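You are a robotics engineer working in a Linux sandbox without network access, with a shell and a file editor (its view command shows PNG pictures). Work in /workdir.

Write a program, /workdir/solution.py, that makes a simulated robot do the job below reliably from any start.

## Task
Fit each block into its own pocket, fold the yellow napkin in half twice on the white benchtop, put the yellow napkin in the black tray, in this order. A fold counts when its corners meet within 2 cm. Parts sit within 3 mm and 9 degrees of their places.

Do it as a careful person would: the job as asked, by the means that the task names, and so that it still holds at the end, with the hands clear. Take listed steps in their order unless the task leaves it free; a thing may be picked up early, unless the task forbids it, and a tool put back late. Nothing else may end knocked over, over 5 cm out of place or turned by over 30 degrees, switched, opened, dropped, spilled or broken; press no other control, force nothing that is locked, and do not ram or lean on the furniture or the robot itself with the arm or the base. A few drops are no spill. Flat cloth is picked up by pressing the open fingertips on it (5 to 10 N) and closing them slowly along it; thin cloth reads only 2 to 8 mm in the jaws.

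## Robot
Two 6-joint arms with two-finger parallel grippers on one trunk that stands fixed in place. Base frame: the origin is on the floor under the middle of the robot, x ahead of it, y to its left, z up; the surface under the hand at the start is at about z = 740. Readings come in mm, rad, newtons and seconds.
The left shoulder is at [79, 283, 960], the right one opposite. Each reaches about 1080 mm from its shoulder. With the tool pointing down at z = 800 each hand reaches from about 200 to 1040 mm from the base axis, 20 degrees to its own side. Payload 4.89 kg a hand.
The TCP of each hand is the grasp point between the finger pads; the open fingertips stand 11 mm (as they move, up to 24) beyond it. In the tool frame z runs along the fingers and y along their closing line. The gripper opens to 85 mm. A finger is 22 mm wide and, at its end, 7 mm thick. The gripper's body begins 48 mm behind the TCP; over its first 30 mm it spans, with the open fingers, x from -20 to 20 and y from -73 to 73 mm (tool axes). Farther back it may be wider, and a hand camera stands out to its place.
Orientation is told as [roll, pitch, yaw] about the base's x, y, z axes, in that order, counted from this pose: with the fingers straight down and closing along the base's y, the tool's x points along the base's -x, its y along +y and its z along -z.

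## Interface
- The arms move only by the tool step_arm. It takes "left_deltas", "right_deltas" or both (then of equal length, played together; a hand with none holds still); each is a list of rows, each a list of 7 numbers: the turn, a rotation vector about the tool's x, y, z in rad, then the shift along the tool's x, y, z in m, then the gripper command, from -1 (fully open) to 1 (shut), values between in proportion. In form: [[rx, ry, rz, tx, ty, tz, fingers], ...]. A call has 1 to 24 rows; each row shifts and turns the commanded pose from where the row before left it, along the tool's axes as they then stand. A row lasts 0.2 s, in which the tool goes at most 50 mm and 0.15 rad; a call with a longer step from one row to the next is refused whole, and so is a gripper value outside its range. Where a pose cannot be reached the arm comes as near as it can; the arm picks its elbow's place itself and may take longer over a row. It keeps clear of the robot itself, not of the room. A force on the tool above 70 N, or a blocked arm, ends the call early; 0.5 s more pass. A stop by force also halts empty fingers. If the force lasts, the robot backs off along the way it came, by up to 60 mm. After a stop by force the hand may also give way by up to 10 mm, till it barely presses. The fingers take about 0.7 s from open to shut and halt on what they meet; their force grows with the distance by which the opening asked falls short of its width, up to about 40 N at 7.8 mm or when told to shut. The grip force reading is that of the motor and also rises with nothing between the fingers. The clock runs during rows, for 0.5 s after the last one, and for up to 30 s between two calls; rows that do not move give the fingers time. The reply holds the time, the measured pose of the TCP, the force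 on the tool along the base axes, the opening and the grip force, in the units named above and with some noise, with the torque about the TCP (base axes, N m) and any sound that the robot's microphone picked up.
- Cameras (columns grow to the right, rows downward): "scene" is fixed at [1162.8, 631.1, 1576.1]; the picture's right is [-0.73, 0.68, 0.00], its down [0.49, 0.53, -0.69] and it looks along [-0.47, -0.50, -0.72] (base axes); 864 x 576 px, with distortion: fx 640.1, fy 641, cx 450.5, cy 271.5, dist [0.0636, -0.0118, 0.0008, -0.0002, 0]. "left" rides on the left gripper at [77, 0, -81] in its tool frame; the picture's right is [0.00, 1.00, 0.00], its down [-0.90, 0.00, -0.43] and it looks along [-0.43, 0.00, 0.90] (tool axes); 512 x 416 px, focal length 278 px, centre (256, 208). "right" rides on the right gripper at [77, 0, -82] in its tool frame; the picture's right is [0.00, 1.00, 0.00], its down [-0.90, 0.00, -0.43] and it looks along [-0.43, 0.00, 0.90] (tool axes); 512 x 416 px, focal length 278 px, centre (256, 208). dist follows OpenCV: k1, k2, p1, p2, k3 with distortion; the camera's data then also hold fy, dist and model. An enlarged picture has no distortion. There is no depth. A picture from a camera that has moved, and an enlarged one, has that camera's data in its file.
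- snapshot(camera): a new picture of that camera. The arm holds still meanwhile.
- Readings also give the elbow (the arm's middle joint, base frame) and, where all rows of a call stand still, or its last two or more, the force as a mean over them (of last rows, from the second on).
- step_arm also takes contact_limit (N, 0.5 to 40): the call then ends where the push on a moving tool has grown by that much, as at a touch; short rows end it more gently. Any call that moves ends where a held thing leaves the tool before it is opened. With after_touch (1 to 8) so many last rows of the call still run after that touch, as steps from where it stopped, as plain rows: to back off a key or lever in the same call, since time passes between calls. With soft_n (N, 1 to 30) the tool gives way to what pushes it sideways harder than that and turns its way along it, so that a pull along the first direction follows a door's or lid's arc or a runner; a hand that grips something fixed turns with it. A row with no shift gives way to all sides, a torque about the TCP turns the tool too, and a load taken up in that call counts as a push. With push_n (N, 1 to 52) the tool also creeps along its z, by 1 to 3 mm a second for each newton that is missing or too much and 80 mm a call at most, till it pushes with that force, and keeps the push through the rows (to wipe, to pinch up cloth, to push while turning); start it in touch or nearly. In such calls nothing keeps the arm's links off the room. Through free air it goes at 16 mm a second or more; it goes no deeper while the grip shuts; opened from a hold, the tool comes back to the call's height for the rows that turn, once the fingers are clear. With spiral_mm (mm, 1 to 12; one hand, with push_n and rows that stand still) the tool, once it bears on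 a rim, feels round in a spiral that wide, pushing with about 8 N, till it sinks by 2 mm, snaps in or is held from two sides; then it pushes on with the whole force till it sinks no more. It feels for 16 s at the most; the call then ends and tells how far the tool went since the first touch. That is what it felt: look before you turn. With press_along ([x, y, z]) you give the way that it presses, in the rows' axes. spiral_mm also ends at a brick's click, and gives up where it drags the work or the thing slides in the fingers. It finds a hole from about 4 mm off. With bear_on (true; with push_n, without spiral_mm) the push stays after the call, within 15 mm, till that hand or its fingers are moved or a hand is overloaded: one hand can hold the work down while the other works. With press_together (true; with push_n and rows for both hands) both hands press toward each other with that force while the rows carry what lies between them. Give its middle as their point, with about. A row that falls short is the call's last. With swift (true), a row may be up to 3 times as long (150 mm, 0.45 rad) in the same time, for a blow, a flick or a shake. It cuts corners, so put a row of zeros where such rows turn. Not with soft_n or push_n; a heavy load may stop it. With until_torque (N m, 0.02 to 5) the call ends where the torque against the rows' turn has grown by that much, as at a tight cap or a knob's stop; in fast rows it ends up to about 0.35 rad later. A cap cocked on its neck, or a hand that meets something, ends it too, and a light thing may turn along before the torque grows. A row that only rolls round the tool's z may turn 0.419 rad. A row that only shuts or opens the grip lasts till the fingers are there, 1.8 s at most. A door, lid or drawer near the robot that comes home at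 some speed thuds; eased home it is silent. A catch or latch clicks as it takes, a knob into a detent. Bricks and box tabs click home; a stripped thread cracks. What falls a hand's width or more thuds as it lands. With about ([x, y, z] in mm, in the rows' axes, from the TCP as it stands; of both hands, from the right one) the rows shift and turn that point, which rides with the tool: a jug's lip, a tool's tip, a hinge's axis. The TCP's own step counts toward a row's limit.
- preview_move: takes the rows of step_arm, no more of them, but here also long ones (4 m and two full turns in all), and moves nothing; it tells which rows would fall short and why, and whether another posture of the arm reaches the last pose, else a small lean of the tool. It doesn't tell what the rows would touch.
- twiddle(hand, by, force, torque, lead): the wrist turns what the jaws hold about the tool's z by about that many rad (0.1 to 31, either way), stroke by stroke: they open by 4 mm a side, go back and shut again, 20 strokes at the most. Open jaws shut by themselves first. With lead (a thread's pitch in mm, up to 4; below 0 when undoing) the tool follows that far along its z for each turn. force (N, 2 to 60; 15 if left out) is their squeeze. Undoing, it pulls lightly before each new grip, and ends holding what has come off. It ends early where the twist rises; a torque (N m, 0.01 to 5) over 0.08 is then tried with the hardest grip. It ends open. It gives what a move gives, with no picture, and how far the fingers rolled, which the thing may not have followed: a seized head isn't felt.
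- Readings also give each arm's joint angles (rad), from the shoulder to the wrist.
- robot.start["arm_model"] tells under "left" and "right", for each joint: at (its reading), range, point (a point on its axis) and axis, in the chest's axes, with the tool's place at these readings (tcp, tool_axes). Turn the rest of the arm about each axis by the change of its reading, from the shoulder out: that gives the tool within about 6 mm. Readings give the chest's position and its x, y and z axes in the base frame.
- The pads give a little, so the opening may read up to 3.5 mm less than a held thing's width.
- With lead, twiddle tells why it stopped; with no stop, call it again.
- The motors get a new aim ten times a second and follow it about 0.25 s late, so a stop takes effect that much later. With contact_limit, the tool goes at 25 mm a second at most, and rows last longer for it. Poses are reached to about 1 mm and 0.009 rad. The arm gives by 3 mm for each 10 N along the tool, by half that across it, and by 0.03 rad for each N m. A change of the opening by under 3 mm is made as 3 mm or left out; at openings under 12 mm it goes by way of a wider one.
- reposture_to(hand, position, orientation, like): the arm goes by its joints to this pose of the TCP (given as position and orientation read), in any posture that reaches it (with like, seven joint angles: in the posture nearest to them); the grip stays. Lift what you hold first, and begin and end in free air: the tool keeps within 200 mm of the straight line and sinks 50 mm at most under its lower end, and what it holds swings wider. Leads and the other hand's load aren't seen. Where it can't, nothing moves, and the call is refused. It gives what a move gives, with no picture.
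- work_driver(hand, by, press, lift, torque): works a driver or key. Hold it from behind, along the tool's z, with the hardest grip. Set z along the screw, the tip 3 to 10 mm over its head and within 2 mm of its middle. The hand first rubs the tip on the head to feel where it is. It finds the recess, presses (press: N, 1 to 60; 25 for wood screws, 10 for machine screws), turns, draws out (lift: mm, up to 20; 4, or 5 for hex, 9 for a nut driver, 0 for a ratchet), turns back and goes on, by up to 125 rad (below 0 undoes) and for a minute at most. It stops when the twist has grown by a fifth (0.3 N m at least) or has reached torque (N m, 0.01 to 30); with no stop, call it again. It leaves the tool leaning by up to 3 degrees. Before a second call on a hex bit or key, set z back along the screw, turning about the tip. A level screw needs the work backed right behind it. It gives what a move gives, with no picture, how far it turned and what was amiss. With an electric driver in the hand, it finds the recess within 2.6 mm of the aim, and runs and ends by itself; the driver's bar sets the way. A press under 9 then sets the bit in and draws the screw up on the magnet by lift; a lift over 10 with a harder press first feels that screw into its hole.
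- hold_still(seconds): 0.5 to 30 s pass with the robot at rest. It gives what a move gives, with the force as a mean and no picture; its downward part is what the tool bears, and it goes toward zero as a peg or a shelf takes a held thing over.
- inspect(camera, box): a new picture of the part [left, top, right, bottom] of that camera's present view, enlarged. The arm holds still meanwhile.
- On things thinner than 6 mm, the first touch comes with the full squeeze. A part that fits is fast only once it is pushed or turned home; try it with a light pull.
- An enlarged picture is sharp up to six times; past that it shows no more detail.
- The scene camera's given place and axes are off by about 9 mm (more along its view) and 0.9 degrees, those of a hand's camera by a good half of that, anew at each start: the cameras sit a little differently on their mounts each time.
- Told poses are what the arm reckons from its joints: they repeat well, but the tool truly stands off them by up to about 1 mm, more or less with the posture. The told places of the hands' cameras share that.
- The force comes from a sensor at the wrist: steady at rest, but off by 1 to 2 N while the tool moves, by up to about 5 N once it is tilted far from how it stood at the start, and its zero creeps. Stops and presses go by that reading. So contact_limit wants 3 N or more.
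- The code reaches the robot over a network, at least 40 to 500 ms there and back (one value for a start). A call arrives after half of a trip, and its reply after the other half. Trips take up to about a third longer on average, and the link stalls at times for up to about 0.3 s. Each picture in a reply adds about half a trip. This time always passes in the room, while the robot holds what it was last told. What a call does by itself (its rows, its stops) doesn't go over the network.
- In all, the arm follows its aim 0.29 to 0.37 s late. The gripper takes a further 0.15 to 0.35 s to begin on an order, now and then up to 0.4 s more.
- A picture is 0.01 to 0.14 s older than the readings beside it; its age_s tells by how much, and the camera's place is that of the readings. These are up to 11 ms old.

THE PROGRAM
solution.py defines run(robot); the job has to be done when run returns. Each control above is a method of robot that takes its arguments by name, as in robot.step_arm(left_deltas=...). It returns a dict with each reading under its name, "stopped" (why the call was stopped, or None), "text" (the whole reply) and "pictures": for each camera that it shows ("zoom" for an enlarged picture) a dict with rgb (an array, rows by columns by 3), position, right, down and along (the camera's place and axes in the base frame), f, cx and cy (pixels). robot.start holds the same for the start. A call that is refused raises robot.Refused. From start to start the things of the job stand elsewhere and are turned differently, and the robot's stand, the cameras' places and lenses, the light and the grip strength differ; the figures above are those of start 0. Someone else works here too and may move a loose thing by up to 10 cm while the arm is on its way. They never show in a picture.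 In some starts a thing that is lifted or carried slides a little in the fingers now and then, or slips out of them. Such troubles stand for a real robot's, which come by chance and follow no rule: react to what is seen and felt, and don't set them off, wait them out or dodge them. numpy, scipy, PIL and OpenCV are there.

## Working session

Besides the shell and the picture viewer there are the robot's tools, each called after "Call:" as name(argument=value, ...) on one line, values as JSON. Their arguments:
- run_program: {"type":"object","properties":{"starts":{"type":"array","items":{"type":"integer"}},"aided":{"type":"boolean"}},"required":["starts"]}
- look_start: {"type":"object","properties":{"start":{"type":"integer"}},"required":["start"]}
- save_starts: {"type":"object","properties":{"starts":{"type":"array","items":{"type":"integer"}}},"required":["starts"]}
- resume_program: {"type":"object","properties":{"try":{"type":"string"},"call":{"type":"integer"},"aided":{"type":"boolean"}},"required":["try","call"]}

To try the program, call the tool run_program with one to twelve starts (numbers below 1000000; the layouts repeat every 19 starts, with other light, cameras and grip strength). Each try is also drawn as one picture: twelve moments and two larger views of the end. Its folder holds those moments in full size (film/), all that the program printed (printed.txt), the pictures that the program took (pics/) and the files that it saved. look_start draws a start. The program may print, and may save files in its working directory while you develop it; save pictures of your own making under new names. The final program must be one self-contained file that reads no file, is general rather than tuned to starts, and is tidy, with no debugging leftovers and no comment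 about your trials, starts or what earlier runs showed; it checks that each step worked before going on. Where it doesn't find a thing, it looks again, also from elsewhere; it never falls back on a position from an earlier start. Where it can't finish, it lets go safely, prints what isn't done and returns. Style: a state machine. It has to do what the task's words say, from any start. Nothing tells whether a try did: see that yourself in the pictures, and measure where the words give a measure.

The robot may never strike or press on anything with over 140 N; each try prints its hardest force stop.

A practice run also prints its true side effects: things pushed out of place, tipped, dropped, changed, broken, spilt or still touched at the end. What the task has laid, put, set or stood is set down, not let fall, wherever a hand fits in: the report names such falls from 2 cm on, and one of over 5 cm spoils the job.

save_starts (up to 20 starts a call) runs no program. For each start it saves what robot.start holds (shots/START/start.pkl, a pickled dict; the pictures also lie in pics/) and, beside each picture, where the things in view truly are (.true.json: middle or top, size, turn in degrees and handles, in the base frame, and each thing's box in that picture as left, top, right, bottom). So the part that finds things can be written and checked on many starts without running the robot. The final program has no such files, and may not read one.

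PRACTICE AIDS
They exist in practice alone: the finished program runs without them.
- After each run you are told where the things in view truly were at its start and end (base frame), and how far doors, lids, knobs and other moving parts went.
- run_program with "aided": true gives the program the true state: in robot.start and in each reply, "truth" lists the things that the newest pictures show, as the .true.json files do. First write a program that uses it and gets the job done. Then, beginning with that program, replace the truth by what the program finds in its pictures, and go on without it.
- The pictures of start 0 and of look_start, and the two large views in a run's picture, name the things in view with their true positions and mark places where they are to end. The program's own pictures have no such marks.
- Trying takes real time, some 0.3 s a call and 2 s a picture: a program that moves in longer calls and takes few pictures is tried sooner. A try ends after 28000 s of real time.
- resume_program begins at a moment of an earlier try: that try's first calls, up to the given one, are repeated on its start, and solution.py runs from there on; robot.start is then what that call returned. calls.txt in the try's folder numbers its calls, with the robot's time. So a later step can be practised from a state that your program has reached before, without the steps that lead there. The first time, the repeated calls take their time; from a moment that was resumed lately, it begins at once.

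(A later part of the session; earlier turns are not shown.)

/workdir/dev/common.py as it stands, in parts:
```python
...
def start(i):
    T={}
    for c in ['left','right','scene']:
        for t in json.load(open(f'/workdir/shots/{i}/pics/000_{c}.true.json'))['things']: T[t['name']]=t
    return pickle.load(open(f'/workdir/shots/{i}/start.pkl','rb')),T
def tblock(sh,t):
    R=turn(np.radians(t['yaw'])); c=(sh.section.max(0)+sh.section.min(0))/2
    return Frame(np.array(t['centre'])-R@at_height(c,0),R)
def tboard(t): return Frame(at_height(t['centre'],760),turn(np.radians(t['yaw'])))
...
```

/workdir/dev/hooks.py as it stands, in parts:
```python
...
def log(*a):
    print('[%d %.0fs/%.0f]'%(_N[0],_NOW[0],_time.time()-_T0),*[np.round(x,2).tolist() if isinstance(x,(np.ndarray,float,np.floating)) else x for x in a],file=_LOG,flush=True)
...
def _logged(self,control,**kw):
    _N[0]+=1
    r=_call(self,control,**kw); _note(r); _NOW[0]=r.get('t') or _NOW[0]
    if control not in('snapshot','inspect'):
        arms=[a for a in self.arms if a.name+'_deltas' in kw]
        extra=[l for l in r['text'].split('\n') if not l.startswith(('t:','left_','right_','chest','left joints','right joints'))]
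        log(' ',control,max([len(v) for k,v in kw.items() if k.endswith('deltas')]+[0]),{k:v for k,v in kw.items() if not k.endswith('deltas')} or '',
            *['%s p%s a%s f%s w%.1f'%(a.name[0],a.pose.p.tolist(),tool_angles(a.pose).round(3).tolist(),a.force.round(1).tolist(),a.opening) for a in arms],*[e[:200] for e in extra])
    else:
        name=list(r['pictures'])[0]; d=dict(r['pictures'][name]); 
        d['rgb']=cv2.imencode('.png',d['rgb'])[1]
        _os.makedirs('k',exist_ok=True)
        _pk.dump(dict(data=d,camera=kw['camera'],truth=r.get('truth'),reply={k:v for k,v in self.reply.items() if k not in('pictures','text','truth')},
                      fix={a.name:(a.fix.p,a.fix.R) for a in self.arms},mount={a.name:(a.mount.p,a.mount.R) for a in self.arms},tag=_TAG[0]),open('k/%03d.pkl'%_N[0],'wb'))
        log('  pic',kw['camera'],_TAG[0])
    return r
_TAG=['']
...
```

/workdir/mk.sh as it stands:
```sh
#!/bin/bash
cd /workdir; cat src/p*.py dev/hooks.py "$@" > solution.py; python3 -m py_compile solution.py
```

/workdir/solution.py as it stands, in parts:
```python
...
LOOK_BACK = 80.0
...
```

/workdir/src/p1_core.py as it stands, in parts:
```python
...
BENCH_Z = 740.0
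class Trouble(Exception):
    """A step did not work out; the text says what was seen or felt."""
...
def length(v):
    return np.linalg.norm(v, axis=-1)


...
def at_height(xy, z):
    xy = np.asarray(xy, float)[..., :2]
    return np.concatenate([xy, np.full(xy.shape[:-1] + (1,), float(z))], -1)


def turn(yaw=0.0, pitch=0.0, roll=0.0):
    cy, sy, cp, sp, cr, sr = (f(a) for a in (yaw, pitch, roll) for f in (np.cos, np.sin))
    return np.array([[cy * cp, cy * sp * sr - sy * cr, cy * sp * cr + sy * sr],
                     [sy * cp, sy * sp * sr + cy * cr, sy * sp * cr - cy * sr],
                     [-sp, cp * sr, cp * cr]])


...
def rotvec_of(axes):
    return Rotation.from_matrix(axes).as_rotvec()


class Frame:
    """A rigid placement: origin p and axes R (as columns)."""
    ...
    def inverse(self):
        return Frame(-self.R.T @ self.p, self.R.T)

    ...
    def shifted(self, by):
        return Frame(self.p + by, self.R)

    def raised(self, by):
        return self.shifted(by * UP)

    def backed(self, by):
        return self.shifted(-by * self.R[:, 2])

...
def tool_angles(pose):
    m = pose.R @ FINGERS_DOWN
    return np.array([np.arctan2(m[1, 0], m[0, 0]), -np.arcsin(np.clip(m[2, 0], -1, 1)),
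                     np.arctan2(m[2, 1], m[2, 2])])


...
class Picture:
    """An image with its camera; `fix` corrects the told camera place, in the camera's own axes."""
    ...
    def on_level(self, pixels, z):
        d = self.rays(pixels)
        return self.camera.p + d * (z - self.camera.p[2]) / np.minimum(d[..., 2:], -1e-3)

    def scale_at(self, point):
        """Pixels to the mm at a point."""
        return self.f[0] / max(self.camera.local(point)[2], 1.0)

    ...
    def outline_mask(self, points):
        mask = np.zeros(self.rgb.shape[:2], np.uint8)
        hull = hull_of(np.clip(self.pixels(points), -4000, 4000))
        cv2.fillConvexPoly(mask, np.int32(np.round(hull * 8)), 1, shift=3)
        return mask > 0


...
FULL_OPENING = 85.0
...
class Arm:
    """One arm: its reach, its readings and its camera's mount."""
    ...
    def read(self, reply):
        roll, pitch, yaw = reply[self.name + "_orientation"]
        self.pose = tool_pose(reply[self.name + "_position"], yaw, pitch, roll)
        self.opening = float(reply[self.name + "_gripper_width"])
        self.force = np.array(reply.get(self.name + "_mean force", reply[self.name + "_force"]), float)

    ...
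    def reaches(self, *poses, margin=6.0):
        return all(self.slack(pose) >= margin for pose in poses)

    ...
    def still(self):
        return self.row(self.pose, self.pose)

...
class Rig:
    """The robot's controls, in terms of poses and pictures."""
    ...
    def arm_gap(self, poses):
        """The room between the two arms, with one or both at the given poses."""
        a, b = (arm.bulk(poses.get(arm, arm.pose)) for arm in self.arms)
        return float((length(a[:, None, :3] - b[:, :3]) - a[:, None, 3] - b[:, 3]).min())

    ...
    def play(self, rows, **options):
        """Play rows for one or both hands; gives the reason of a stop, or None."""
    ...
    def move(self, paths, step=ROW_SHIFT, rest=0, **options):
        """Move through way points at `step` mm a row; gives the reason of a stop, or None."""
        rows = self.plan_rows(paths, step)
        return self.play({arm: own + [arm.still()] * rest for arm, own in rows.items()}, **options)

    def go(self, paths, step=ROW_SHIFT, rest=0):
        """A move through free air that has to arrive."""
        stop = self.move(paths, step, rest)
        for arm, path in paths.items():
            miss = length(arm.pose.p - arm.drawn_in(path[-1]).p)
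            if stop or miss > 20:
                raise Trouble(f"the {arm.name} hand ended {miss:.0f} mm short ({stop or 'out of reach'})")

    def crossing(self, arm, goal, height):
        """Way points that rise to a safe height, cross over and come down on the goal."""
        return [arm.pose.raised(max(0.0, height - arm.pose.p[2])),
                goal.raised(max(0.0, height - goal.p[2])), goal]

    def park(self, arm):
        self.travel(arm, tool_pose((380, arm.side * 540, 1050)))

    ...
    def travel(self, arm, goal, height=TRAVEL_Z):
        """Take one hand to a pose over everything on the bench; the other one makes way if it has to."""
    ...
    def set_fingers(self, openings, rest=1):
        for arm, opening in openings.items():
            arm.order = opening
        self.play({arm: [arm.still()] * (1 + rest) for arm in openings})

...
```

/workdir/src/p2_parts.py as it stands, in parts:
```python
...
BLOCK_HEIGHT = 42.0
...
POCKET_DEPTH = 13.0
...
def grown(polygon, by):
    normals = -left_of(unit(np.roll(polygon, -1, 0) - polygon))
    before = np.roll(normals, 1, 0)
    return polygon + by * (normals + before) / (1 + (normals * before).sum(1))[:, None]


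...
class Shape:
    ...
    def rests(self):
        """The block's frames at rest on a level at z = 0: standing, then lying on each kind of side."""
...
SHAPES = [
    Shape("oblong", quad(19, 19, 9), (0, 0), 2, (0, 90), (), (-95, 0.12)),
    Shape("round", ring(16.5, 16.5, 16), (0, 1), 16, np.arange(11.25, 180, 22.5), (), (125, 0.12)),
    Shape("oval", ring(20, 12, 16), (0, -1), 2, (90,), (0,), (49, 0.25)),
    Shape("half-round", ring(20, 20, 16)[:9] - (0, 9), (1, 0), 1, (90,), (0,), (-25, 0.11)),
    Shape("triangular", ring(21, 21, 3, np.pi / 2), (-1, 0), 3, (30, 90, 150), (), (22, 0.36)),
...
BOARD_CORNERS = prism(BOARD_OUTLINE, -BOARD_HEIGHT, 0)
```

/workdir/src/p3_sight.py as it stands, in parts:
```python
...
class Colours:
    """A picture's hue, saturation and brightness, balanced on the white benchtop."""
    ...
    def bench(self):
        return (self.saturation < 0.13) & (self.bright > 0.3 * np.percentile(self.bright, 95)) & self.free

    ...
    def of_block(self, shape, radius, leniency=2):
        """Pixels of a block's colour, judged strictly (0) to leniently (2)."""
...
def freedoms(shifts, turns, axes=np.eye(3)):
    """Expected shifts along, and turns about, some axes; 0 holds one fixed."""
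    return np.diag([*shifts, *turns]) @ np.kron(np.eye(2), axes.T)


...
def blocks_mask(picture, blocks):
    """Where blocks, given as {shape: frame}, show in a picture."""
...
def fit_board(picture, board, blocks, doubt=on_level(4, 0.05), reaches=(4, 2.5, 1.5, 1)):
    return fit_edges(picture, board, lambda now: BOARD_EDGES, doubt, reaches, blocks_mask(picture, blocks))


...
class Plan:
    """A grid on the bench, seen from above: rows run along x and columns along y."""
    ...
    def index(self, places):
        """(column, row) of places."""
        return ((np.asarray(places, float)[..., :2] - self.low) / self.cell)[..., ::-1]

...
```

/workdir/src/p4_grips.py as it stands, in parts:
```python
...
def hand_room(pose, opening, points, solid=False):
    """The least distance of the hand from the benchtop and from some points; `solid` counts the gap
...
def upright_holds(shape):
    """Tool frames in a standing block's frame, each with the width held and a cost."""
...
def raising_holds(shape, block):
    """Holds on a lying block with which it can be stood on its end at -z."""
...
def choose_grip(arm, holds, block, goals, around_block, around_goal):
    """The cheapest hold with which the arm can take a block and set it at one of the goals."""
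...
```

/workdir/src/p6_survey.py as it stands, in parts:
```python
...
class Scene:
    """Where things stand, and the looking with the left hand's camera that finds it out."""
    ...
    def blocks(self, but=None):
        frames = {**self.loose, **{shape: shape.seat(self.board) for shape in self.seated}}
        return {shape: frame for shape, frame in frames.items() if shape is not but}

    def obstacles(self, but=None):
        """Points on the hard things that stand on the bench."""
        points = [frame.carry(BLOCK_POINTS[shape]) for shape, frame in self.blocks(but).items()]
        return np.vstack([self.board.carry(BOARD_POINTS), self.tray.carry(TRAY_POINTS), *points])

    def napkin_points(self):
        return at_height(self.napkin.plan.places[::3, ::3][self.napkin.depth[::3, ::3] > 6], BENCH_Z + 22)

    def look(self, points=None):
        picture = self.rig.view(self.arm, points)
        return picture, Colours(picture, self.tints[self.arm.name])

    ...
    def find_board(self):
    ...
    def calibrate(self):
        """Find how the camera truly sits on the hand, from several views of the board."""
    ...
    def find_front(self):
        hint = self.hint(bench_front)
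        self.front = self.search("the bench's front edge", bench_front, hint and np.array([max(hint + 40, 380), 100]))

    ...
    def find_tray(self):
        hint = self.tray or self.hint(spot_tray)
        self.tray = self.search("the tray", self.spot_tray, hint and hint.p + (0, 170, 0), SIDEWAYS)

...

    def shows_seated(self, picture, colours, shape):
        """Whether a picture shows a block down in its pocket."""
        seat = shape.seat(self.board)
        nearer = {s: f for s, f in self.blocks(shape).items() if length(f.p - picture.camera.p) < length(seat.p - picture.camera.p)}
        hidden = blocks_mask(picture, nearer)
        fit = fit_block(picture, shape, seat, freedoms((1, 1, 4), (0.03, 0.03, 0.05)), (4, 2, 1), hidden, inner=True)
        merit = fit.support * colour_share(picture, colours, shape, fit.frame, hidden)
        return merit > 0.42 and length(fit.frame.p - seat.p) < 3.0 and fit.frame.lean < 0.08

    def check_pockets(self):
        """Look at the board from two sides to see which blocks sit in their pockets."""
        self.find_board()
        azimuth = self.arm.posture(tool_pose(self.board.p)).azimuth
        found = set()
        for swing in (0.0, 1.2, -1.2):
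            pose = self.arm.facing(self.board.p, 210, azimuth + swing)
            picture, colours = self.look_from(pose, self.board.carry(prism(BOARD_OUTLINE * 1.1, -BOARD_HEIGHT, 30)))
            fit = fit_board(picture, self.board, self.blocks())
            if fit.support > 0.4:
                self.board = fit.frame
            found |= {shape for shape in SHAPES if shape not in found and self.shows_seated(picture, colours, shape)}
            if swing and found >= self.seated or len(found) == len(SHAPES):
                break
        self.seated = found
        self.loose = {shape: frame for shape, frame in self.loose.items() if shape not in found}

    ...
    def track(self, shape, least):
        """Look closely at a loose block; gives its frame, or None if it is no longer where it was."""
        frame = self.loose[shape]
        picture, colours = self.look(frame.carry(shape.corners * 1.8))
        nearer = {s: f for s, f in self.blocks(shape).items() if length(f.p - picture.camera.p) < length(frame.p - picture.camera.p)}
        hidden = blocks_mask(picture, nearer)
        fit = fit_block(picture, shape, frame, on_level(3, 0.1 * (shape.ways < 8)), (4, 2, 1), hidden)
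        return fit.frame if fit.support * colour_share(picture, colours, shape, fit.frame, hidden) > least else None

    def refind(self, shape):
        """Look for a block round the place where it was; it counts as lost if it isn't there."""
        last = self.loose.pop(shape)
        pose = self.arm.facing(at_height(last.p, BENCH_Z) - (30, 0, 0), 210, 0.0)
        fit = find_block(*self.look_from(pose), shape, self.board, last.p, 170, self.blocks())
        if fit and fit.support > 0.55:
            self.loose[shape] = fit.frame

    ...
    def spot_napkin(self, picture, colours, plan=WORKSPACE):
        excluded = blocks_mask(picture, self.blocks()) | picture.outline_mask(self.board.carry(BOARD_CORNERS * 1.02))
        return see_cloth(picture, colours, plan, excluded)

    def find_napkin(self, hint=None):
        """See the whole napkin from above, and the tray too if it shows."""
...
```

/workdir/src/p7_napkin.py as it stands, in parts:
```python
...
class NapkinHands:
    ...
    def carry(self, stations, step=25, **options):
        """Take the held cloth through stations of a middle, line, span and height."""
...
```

```bash
cd /workdir && python3 - <<'E'
s=open('src/p6_survey.py').read()
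a=s.index('    def shows_seated'); b=s.index('    def check_pockets')
s=s[:a]+'''    def hiding(self, picture, shape, frame):
        """Where other blocks stand in front of one."""
        distance = length(frame.p - picture.camera.p)
        return blocks_mask(picture, {s: f for s, f in self.blocks(shape).items() if length(f.p - picture.camera.p) < distance})

    def shows_seated(self, picture, colours, shape):
        """Whether a picture shows a block down in its pocket. The pocket's floor has the block's colour too."""
        seat = shape.seat(self.board)
        hidden = self.hiding(picture, shape, seat)
        whole = picture.outline_mask(seat.carry(shape.corners))
        proud = whole & ~hidden & ~picture.hand & ~picture.outline_mask(self.board.carry(at_height(grown(shape.rim, 1.5), 0)))
        if proud.sum() <= 0.2 * whole.sum() or colours.of_block(shape, 36 * picture.scale_at(seat.p), 1)[proud].mean() < 0.35:
            return False
        fit = fit_block(picture, shape, seat, freedoms((1, 1, 4), (0.03, 0.03, 0.05)), (4, 2, 1), hidden, inner=True)
        return fit.support > 0.42 and length(fit.frame.p - seat.p) < 3.0 and fit.frame.lean < 0.09

'''+s[b:]
s=s.replace('''        nearer = {s: f for s, f in self.blocks(shape).items() if length(f.p - picture.camera.p) < length(frame.p - picture.camera.p)}
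        hidden = blocks_mask(picture, nearer)
        fit = fit_block(picture, shape, frame, on_level(3''','''        hidden = self.hiding(picture, shape, frame)
        fit = fit_block(picture, shape, frame, on_level(3''')
open('src/p6_survey.py','w').write(s)
E
git init -q 2>/dev/null; mv src/p7_napkin.py src/p8_napkin.py
cat > src/p7_blocks.py <<'E'
# ---------------------------------------------------------------- handling the blocks

CARRY_Z = BENCH_Z + 62 + BLOCK_HEIGHT / 2


class BlockHand:
    """The left hand at work on the blocks. `hold` is the tool's frame in that of the block it holds."""

    def __init__(self, rig, scene):
        self.rig, self.scene, self.arm = rig, scene, rig.left
        self.shape = self.grip = self.hold = None
        self.for_pocket = False

    def seats(self, shape):
        return [shape.seat(self.scene.board, way) for way in range(shape.ways)]

    def grip_for(self, shape, holds, frame, goals):
        """A grip that keeps off the napkin as well, if there is one."""
        hard = self.scene.obstacles(shape)
        return (choose_grip(self.arm, holds, frame, goals, np.vstack([hard, self.scene.napkin_points()]), hard)
                or choose_grip(self.arm, holds, frame, goals, hard, hard))

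    def free_places(self, shape, near):
        """Places on the bench with room all round, the handiest first."""
        front = self.scene.front
        places = Plan((max(front + 70, 400), 20), (max(front + 260, 620), 500), 20.0).places.reshape(-1, 2)
        taken = np.vstack([self.scene.obstacles(shape)[::3], self.scene.napkin_points()[::5]])[:, :2]
        room = length(places[:, None] - taken).min(1)
        order = np.argsort(0.1 * length(places - near[:2]) - np.minimum(room, 110))
        chosen = []
        for place in places[order[room[order] > 45]]:
            if all(length(place - other) > 90 for other in chosen):
                chosen.append(place)
        return chosen[:4]

    def staging_grip(self, shape, frame):
        """A grip with which a block can be stood somewhere from where it can go to its pocket."""
        standing = frame.lean < 0.5
        holds = upright_holds(shape) if standing else raising_holds(shape, frame)
        for place in self.free_places(shape, frame.p):
            stages = [Frame(at_height(place, BENCH_Z + BLOCK_HEIGHT / 2), turn(yaw)) for yaw in np.radians(np.arange(0, 360, 30))]
            onward = [(self.grip_for(shape, upright_holds(shape), stage, self.seats(shape)), stage) for stage in stages]
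            good = [stage for grip, stage in onward if grip]
            grip = good and self.grip_for(shape, holds, frame, good)
            if grip or not standing and (grip := self.grip_for(shape, holds, frame, stages)):
                return grip
        return None

    def plan(self):
        """Choose the next block and its grip. Far pockets come first, while the hand can still lean over the near ones."""
        scene = self.scene
        for shape in sorted(scene.loose, key=lambda s: -length(s.seat(scene.board).p - self.arm.base)):
            frame = scene.loose[shape]
            grip = frame.lean < 0.5 and self.grip_for(shape, upright_holds(shape), frame, self.seats(shape))
            self.for_pocket = bool(grip)
            grip = grip or self.staging_grip(shape, frame)
            if grip:
                self.shape, self.grip = shape, grip
                return
        raise Trouble("no block can be gripped")

    def take(self):
        """Grip the chosen block and lift it; False if it has been moved in the meantime."""
        rig, scene, arm, shape, grip = self.rig, self.scene, self.arm, self.shape, self.grip
        arm.order = grip.opening
        rig.travel(arm, (scene.loose[shape] @ grip.hold).backed(LOOK_BACK))
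        seen = scene.track(shape, 0.55)
        if seen is None:
            return False
        scene.loose[shape] = seen
        pick = seen @ grip.hold
        rig.go({arm: [pick.backed(32)]})
        touched = rig.move({arm: [pick]}, step=5, contact_limit=5)
        again = None if touched else scene.track(shape, 0.3)
        if again is None or length(again.p - seen.p) > 3:
            rig.go({arm: [arm.pose.backed(45)]}, step=20)
            return False
        rig.set_fingers({arm: 0})
        self.hold = self.squared(seen.inverse() @ arm.pose)
        del scene.loose[shape]
        self.check_width()
        rig.go({arm: [arm.pose.raised(max(30.0, CARRY_Z - seen.p[2]))]}, step=(20,), rest=1)
        self.check_hold(*scene.look(self.held().carry(shape.corners * 1.5)))
        return True

    def squared(self, hold):
        """A measured hold, after the closing jaws have centred the block and squared it up."""
        planned = self.grip.hold
        line = planned.R[:, 1]
        return Frame(hold.p - line * ((hold.p - planned.p) @ line), planned.R)

    def held(self):
        return self.arm.pose @ self.hold.inverse()

    def check_width(self):
        if not -5.0 < self.arm.opening - self.grip.width < 3.0:
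            raise Trouble(f"the jaws read {self.arm.opening:.0f} mm on the {self.shape.name} block")

    def check_hold(self, picture, colours):
        """See whether the block has slid in the fingers, and correct the hold if so."""
        self.check_width()
        expected = self.held()
        axes = picture.tool.R
        near = fit_block(picture, self.shape, expected, freedoms((3, 0.5, 3), (0.01, 0.08, 0.02), axes), (4, 2, 1, 0.8), inner=True)
        far = fit_block(picture, self.shape, expected, freedoms((8, 0.5, 8), (0.01, 0.25, 0.05), axes), (12, 8, 5, 3, 1.5, 0.8), inner=True)
        fit = far if far.support > near.support + 0.1 else near
        slid = length(fit.frame.p - expected.p) > 2.0 or length(rotvec_of(fit.frame.R @ expected.R.T)) > 0.07
        if slid and fit.support > 0.55:
            self.hold = fit.frame.inverse() @ self.arm.pose

    def bring_over(self, goal):
        """Carry the block over everything to above a goal."""
        arm = self.arm
        above = (goal @ self.hold).raised(CARRY_Z - goal.p[2])
        self.rig.go({arm: self.rig.crossing(arm, above, above.p[2])}, step=40, rest=1)
        self.check_width()

    def fit(self):
        """Put the held block into its pocket and let go; False if it will not go in."""
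        rig, scene, arm, shape = self.rig, self.scene, self.arm, self.shape
        in_board = scene.board.inverse() @ self.grip.goal
        for _ in range(3):
            self.bring_over(scene.board @ in_board)
            picture, colours = scene.look(np.vstack([scene.board.carry(BOARD_CORNERS), self.held().carry(shape.corners)]))
            self.check_hold(picture, colours)
            fit = fit_board(picture, scene.board, {**scene.blocks(), shape: self.held()})
            if fit.support < 0.35:
                scene.find_board()
                continue
            scene.board = fit.frame
            place = scene.board @ in_board @ self.hold
            if not arm.reaches(place, margin=0) or hand_room(place, self.grip.width + 7, scene.obstacles()) < -1:
                return False
            rig.go({arm: [place.raised(POCKET_DEPTH + 22), place.raised(POCKET_DEPTH + 10)]}, step=12)
            rig.move({arm: [place.raised(-6)]}, step=2.5, contact_limit=4)
            if arm.pose.p[2] - place.p[2] > 4:
                rig.play({arm: [arm.still()] * 3}, push_n=10, spiral_mm=3, press_along=[float(v) for v in -arm.pose.R[2]])
            self.check_width()
            if arm.pose.p[2] - place.p[2] <= 4:
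                self.release()
                return True
        return False

    def set_down(self, goal):
        """Stand the held block on the bench."""
        arm, shape = self.arm, self.shape
        self.bring_over(goal)
        self.check_hold(*self.scene.look(self.held().carry(shape.corners * 1.5)))
        place = goal @ self.hold
        self.rig.go({arm: [place.raised(16)]}, step=20)
        self.rig.move({arm: [place.raised(-10)]}, step=4, contact_limit=4)
        self.scene.loose[shape] = goal
        self.release()

    def set_aside(self):
        """Put whatever the hand holds down on a free place, turned as it is."""
        held = self.held()
        low = held.carry(self.shape.corners)[:, 2].min()
        for place in self.free_places(self.shape, held.p) + [held.p]:
            pose = self.arm.pose.shifted(at_height(place[:2] - held.p[:2], BENCH_Z - low))
            if self.arm.reaches(pose, margin=0):
                self.rig.move({self.arm: self.rig.crossing(self.arm, pose.raised(25), pose.p[2] + 62)}, step=35)
                self.rig.move({self.arm: [pose.raised(-15)]}, step=5, contact_limit=4)
                break
        self.release()

    def release(self):
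        arm = self.arm
        self.hold = None
        self.rig.set_fingers({arm: min(FULL_OPENING, max(arm.opening, self.grip.width) + 7)})
        self.rig.go({arm: [arm.pose.raised(25), arm.pose.raised(65)]}, step=(12, 25), rest=1)

    def check_seated(self):
        """Look whether the block that was just let go sits in its pocket."""
        seat = self.shape.seat(self.scene.board)
        if self.scene.shows_seated(*self.scene.look(seat.carry(self.shape.corners * 2.2)), self.shape):
            self.scene.seated.add(self.shape)
        return self.shape in self.scene.seated
E
cat > src/p9_job.py <<'E'
# ---------------------------------------------------------------- the job

class State(Enum):
    SURVEY = auto()
    FIND_BLOCKS = auto()
    CHOOSE_BLOCK = auto()
    TAKE_BLOCK = auto()
    FIT_BLOCK = auto()
    STAGE_BLOCK = auto()
    LOOK_AT_NAPKIN = auto()
    DONE = auto()
    GIVE_UP = auto()


VISITS_ALLOWED = {State.SURVEY: 3, State.FIND_BLOCKS: 14, State.CHOOSE_BLOCK: 45, State.TAKE_BLOCK: 45,
                  State.FIT_BLOCK: 25, State.STAGE_BLOCK: 12, State.LOOK_AT_NAPKIN: 30}
BLOCK_STATES = (State.FIND_BLOCKS, State.CHOOSE_BLOCK, State.TAKE_BLOCK, State.FIT_BLOCK, State.STAGE_BLOCK)


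class Job:
    """The state machine. Each state's method gives the next state, or raises Trouble."""

    def __init__(self, robot):
        self.rig = Rig(robot)
        self.scene = Scene(self.rig)
        self.block_hand = BlockHand(self.rig, self.scene)
        self.visits = dict.fromkeys(State, 0)

    def run(self):
        state = State.SURVEY
        while state not in (State.DONE, State.GIVE_UP):
            self.visits[state] += 1
            if self.visits[state] > VISITS_ALLOWED[state]:
                state = State.GIVE_UP
                continue
            try:
                state = getattr(self, state.name.lower())()
            except Trouble as trouble:
                print(f"{state.name}: {trouble}")
                state = self.recover(state)
        print(state.name, len(self.scene.seated))

    def recover(self, state):
        self.free_hands()
        return State.FIND_BLOCKS if state in BLOCK_STATES else state

    def free_hands(self):
        """Set down whatever is held, and lift the hands clear."""
        hand = self.block_hand
        try:
            if hand.hold is not None and hand.arm.opening > 8:
                hand.set_aside()
            hand.hold = None
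        except Trouble as trouble:
            print(f"letting go: {trouble}")

    def survey(self):
        scene = self.scene
        self.rig.park(self.rig.right)
        scene.find_board()
        scene.calibrate()
        scene.find_front()
        scene.find_napkin()
        if scene.tray is None:
            scene.find_tray()
        return State.FIND_BLOCKS

    def find_blocks(self):
        scene = self.scene
        self.rig.left.order = FULL_OPENING
        scene.loose = {}
        scene.check_pockets()
        if len(scene.seated) == len(SHAPES):
            return State.LOOK_AT_NAPKIN
        scene.find_blocks()
        return State.CHOOSE_BLOCK

    def choose_block(self):
        if not self.scene.loose:
            return State.FIND_BLOCKS
        self.block_hand.plan()
        return State.TAKE_BLOCK

    def take_block(self):
        hand = self.block_hand
        if hand.take():
            return State.FIT_BLOCK if hand.for_pocket else State.STAGE_BLOCK
        self.scene.refind(hand.shape)
        return State.CHOOSE_BLOCK if hand.shape in self.scene.loose else State.FIND_BLOCKS

    def fit_block(self):
        hand = self.block_hand
        if not hand.fit():
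            raise Trouble(f"the {hand.shape.name} block will not go into its pocket")
        return State.CHOOSE_BLOCK if hand.check_seated() else State.FIND_BLOCKS

    def stage_block(self):
        self.block_hand.set_down(self.block_hand.grip.goal)
        return State.CHOOSE_BLOCK

    def look_at_napkin(self):
        return State.DONE


def run(robot):
    Job(robot).run()
E
cat >> dev/hooks.py <<'E'
import builtins as _b
def print(*a): log('PRINT',*a); _b.print(*a)
def _tb(sh):
    t=_TRUTH.get(sh.name+' block')
    if not t: return None
    R=turn(np.radians(t['yaw'])); c=(sh.section.max(0)+sh.section.min(0))/2
    return Frame(np.array(t['centre'])-R@at_height(c,0),R)
_SC=[None]
def _wrapstate(name):
    f=getattr(Job,name)
    def g(self):
        _SC[0]=self.scene; _TAG[0]=name; h=self.block_hand
        log('STATE',name,h.shape.name if h.shape and 'block' in name else '')
        r=f(self)
        if name=='choose_block' and r is State.TAKE_BLOCK: log('GRIP',h.shape.name,'pocket' if h.for_pocket else 'STAGE','w',h.grip.width,'cost',h.grip.cost,np.degrees(tool_angles(h.grip.hold)).round())
        if name=='find_blocks': log('FOUND',len(self.scene.seated),{s.name[:4]:(round(float(length(f.p-_tb(s).p)),1) if _tb(s) else '?') for s,f in self.scene.loose.items()})
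        return r
    setattr(Job,name,g)
for _s in State:
    if hasattr(Job,_s.name.lower()): _wrapstate(_s.name.lower())
_ch=BlockHand.check_hold
def _ch2(self,p,c):
    e=self.held(); old=self.hold; _ch(self,p,c); t=_tb(self.shape)
    log('HOLD',self.shape.name,'CHANGED' if self.hold is not old else 'kept','now-exp',self.held().p-e.p,np.degrees(rotvec_of(self.held().R@e.R.T)).round(),'true-exp',(t.p-e.p) if t else '',_TRUTH.get(self.shape.name+' block',{}).get('tilt'))
BlockHand.check_hold=_ch2
_tr=Scene.track
def _tr2(self,shape,least):
    f=self.loose[shape]; r=_tr(self,shape,least); t=_tb(shape)
    log('TRACK',shape.name,least,'LOST' if r is None else 'ok','true-last',(t.p-f.p) if t else '', 'true-seen',(t.p-r.p) if t and r else ''); return r
Scene.track=_tr2
E
sed -i "s/tag=_TAG\[0\])/tag=_TAG[0],tint=_SC[0].tints.get(kw['camera']) if _SC[0] else None)/" dev/hooks.py
cat > .gitignore <<'E'
runs
shots
v
pics
start0
__pycache__
E
./mk.sh && git add -A >/dev/null && git commit -qm "block state machine" ; echo ok
```

```text
okbash: git: command not found
```

```bash
cd /workdir && rm -f .gitignore; cat > dev/v5.py <<'E'
exec(open('dev/common.py').read())
class FakeRig: pass
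def fake(i):
    s,T=start(i); rig=FakeRig(); rig.left,rig.right=rig.arms=[Arm(n,s) for n in('left','right')]; rig.lens={n:Picture(d) for n,d in s['pictures'].items()}
    rig.arm_gap=lambda poses: Rig.arm_gap(rig,poses)
    S=Scene(rig); S.board=tboard(T['block board']); tr=T['kit tray']['top']; S.tray=Frame(at_height(tr,740)); S.front=tr[0]-200
    S.loose={sh:tblock(sh,T[sh.name+' block']) for sh in SHAPES if sh.name+' block' in T}
    p=rig.lens['scene']; S.napkin=S.spot_napkin(p,Colours(p,S.tints['scene']))
    return rig,S,T
if __name__=='__main__':
  for i in range(19):
    rig,S,T=fake(i); H=BlockHand(rig,S); out=[]; t=time.time()
    while S.loose:
        try: H.plan()
        except Trouble as e: out.append('FAIL '+str([s.name for s in S.loose])); break
        out.append(f"{H.shape.name[:4]}{'' if H.for_pocket else '*'} {H.grip.cost:.0f}")
        if H.for_pocket: del S.loose[H.shape]; S.seated.add(H.shape)
        else: S.loose[H.shape]=H.grip.goal
        if len(out)>14: break
    print(i,'%.1fs'%(time.time()-t),' '.join(out))
  rig,S,T=fake(3); H=BlockHand(rig,S); rng=np.random.default_rng(0)
  for sh in SHAPES:
    out=[]; t=time.time(); S.loose={}
    for rest in sh.rests()[1:]:
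        o=''
        for yaw in range(0,180,30):
            f=Frame([600,300,740],turn(np.radians(yaw)))@rest; g=H.staging_grip(sh,f); o+='+' if g else '-'
        out.append(o)
    print(sh.name,out,'%.1fs'%(time.time()-t))
E
python3 dev/v5.py
```

```text
0 0.4s squa 11 tria 2 roun 1 pent 2 oblo 3 hexa 2 oval 3 half 2 trap 2
1 0.3s pent 2 tria 4 squa 2 oval 2 oblo 6 roun 1 trap 9 half 5 hexa 2
2 0.3s squa 1 tria 3 roun 1 pent 1 oblo 4 hexa 2 oval 7 half 5 trap 1
3 0.4s squa 0 tria 3 pent 0 roun 0 oblo 2 oval 8 hexa 0 half 13 trap 11
4 0.3s trap 13 half 13 hexa 11 oval 3 oblo 1 roun 1 pent 1 tria 0 squa 1
5 0.2s squa 1 tria 0 pent 2 roun 1 oblo 2 oval 2 hexa 0 half 1 trap 11
6 0.3s pent 5 tria 2 squa 3 oval 8 oblo 3 roun 1 trap 10 half 13 hexa 2
7 0.4s trap 11 half 13 oval 3 hexa 3 oblo 4 pent 2 roun 0 tria 2 squa 1
8 0.3s hexa 2 roun 1 squa 1 half 5 oblo 5 tria 3 trap 14 oval 5 pent 1
9 0.3s hexa 1 half 4 trap 11 roun 1 oblo 4 oval 4 squa 1 tria 1 pent 2
10 0.3s hexa 2 roun 0 squa 3 half 7 oblo 2 tria 2 trap 5 oval 5 pent 2
11 2.6s hexa 45 half* 2 half 56 trap 48 roun 20 oblo 27 oval 21 squa 11 tria 9 pent 9
12 0.3s trap 13 half 6 oval 4 hexa 1 oblo 1 pent 3 roun 1 tria 2 squa 3
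13 0.3s trap 3 oval 3 pent 1 half 13 oblo 3 tria 3 hexa 2 roun 1 squa 3
14 0.4s hexa 9 roun 10 squa 23 half 5 oblo 3 tria 2 trap 7 oval 5 pent 1
15 0.9s trap 96 oval 74 half 67 pent 27 oblo 27 hexa 13 tria 14 roun 9 squa 3
16 0.9s squa 45 tria 33 pent 22 roun 21 oblo 25 oval 11 hexa 11 half 18 trap 10
17 0.5s hexa 12 roun 11 squa 10 half 4 oblo 4 tria 2 trap 12 oval 4 pent 2
18 0.3s hexa 2 half 7 roun 1 trap 3 oblo 2 squa 2 oval 5 tria 3 pent 1
oblong ['++++++', '++++++'] 2.2s
round ['++++++'] 6.6s
oval ['++++++', '++++++'] 1.5s
half-round ['++++++', '++++++', '++++++'] 3.0s
triangular ['++++++'] 1.5s
square ['++++++'] 1.3s
hexagonal ['++++++'] 1.9s
pentagonal ['++++++'] 2.5s
trapezoid ['++++++', '++++++', '++++++', '++++++'] 4.3s
```

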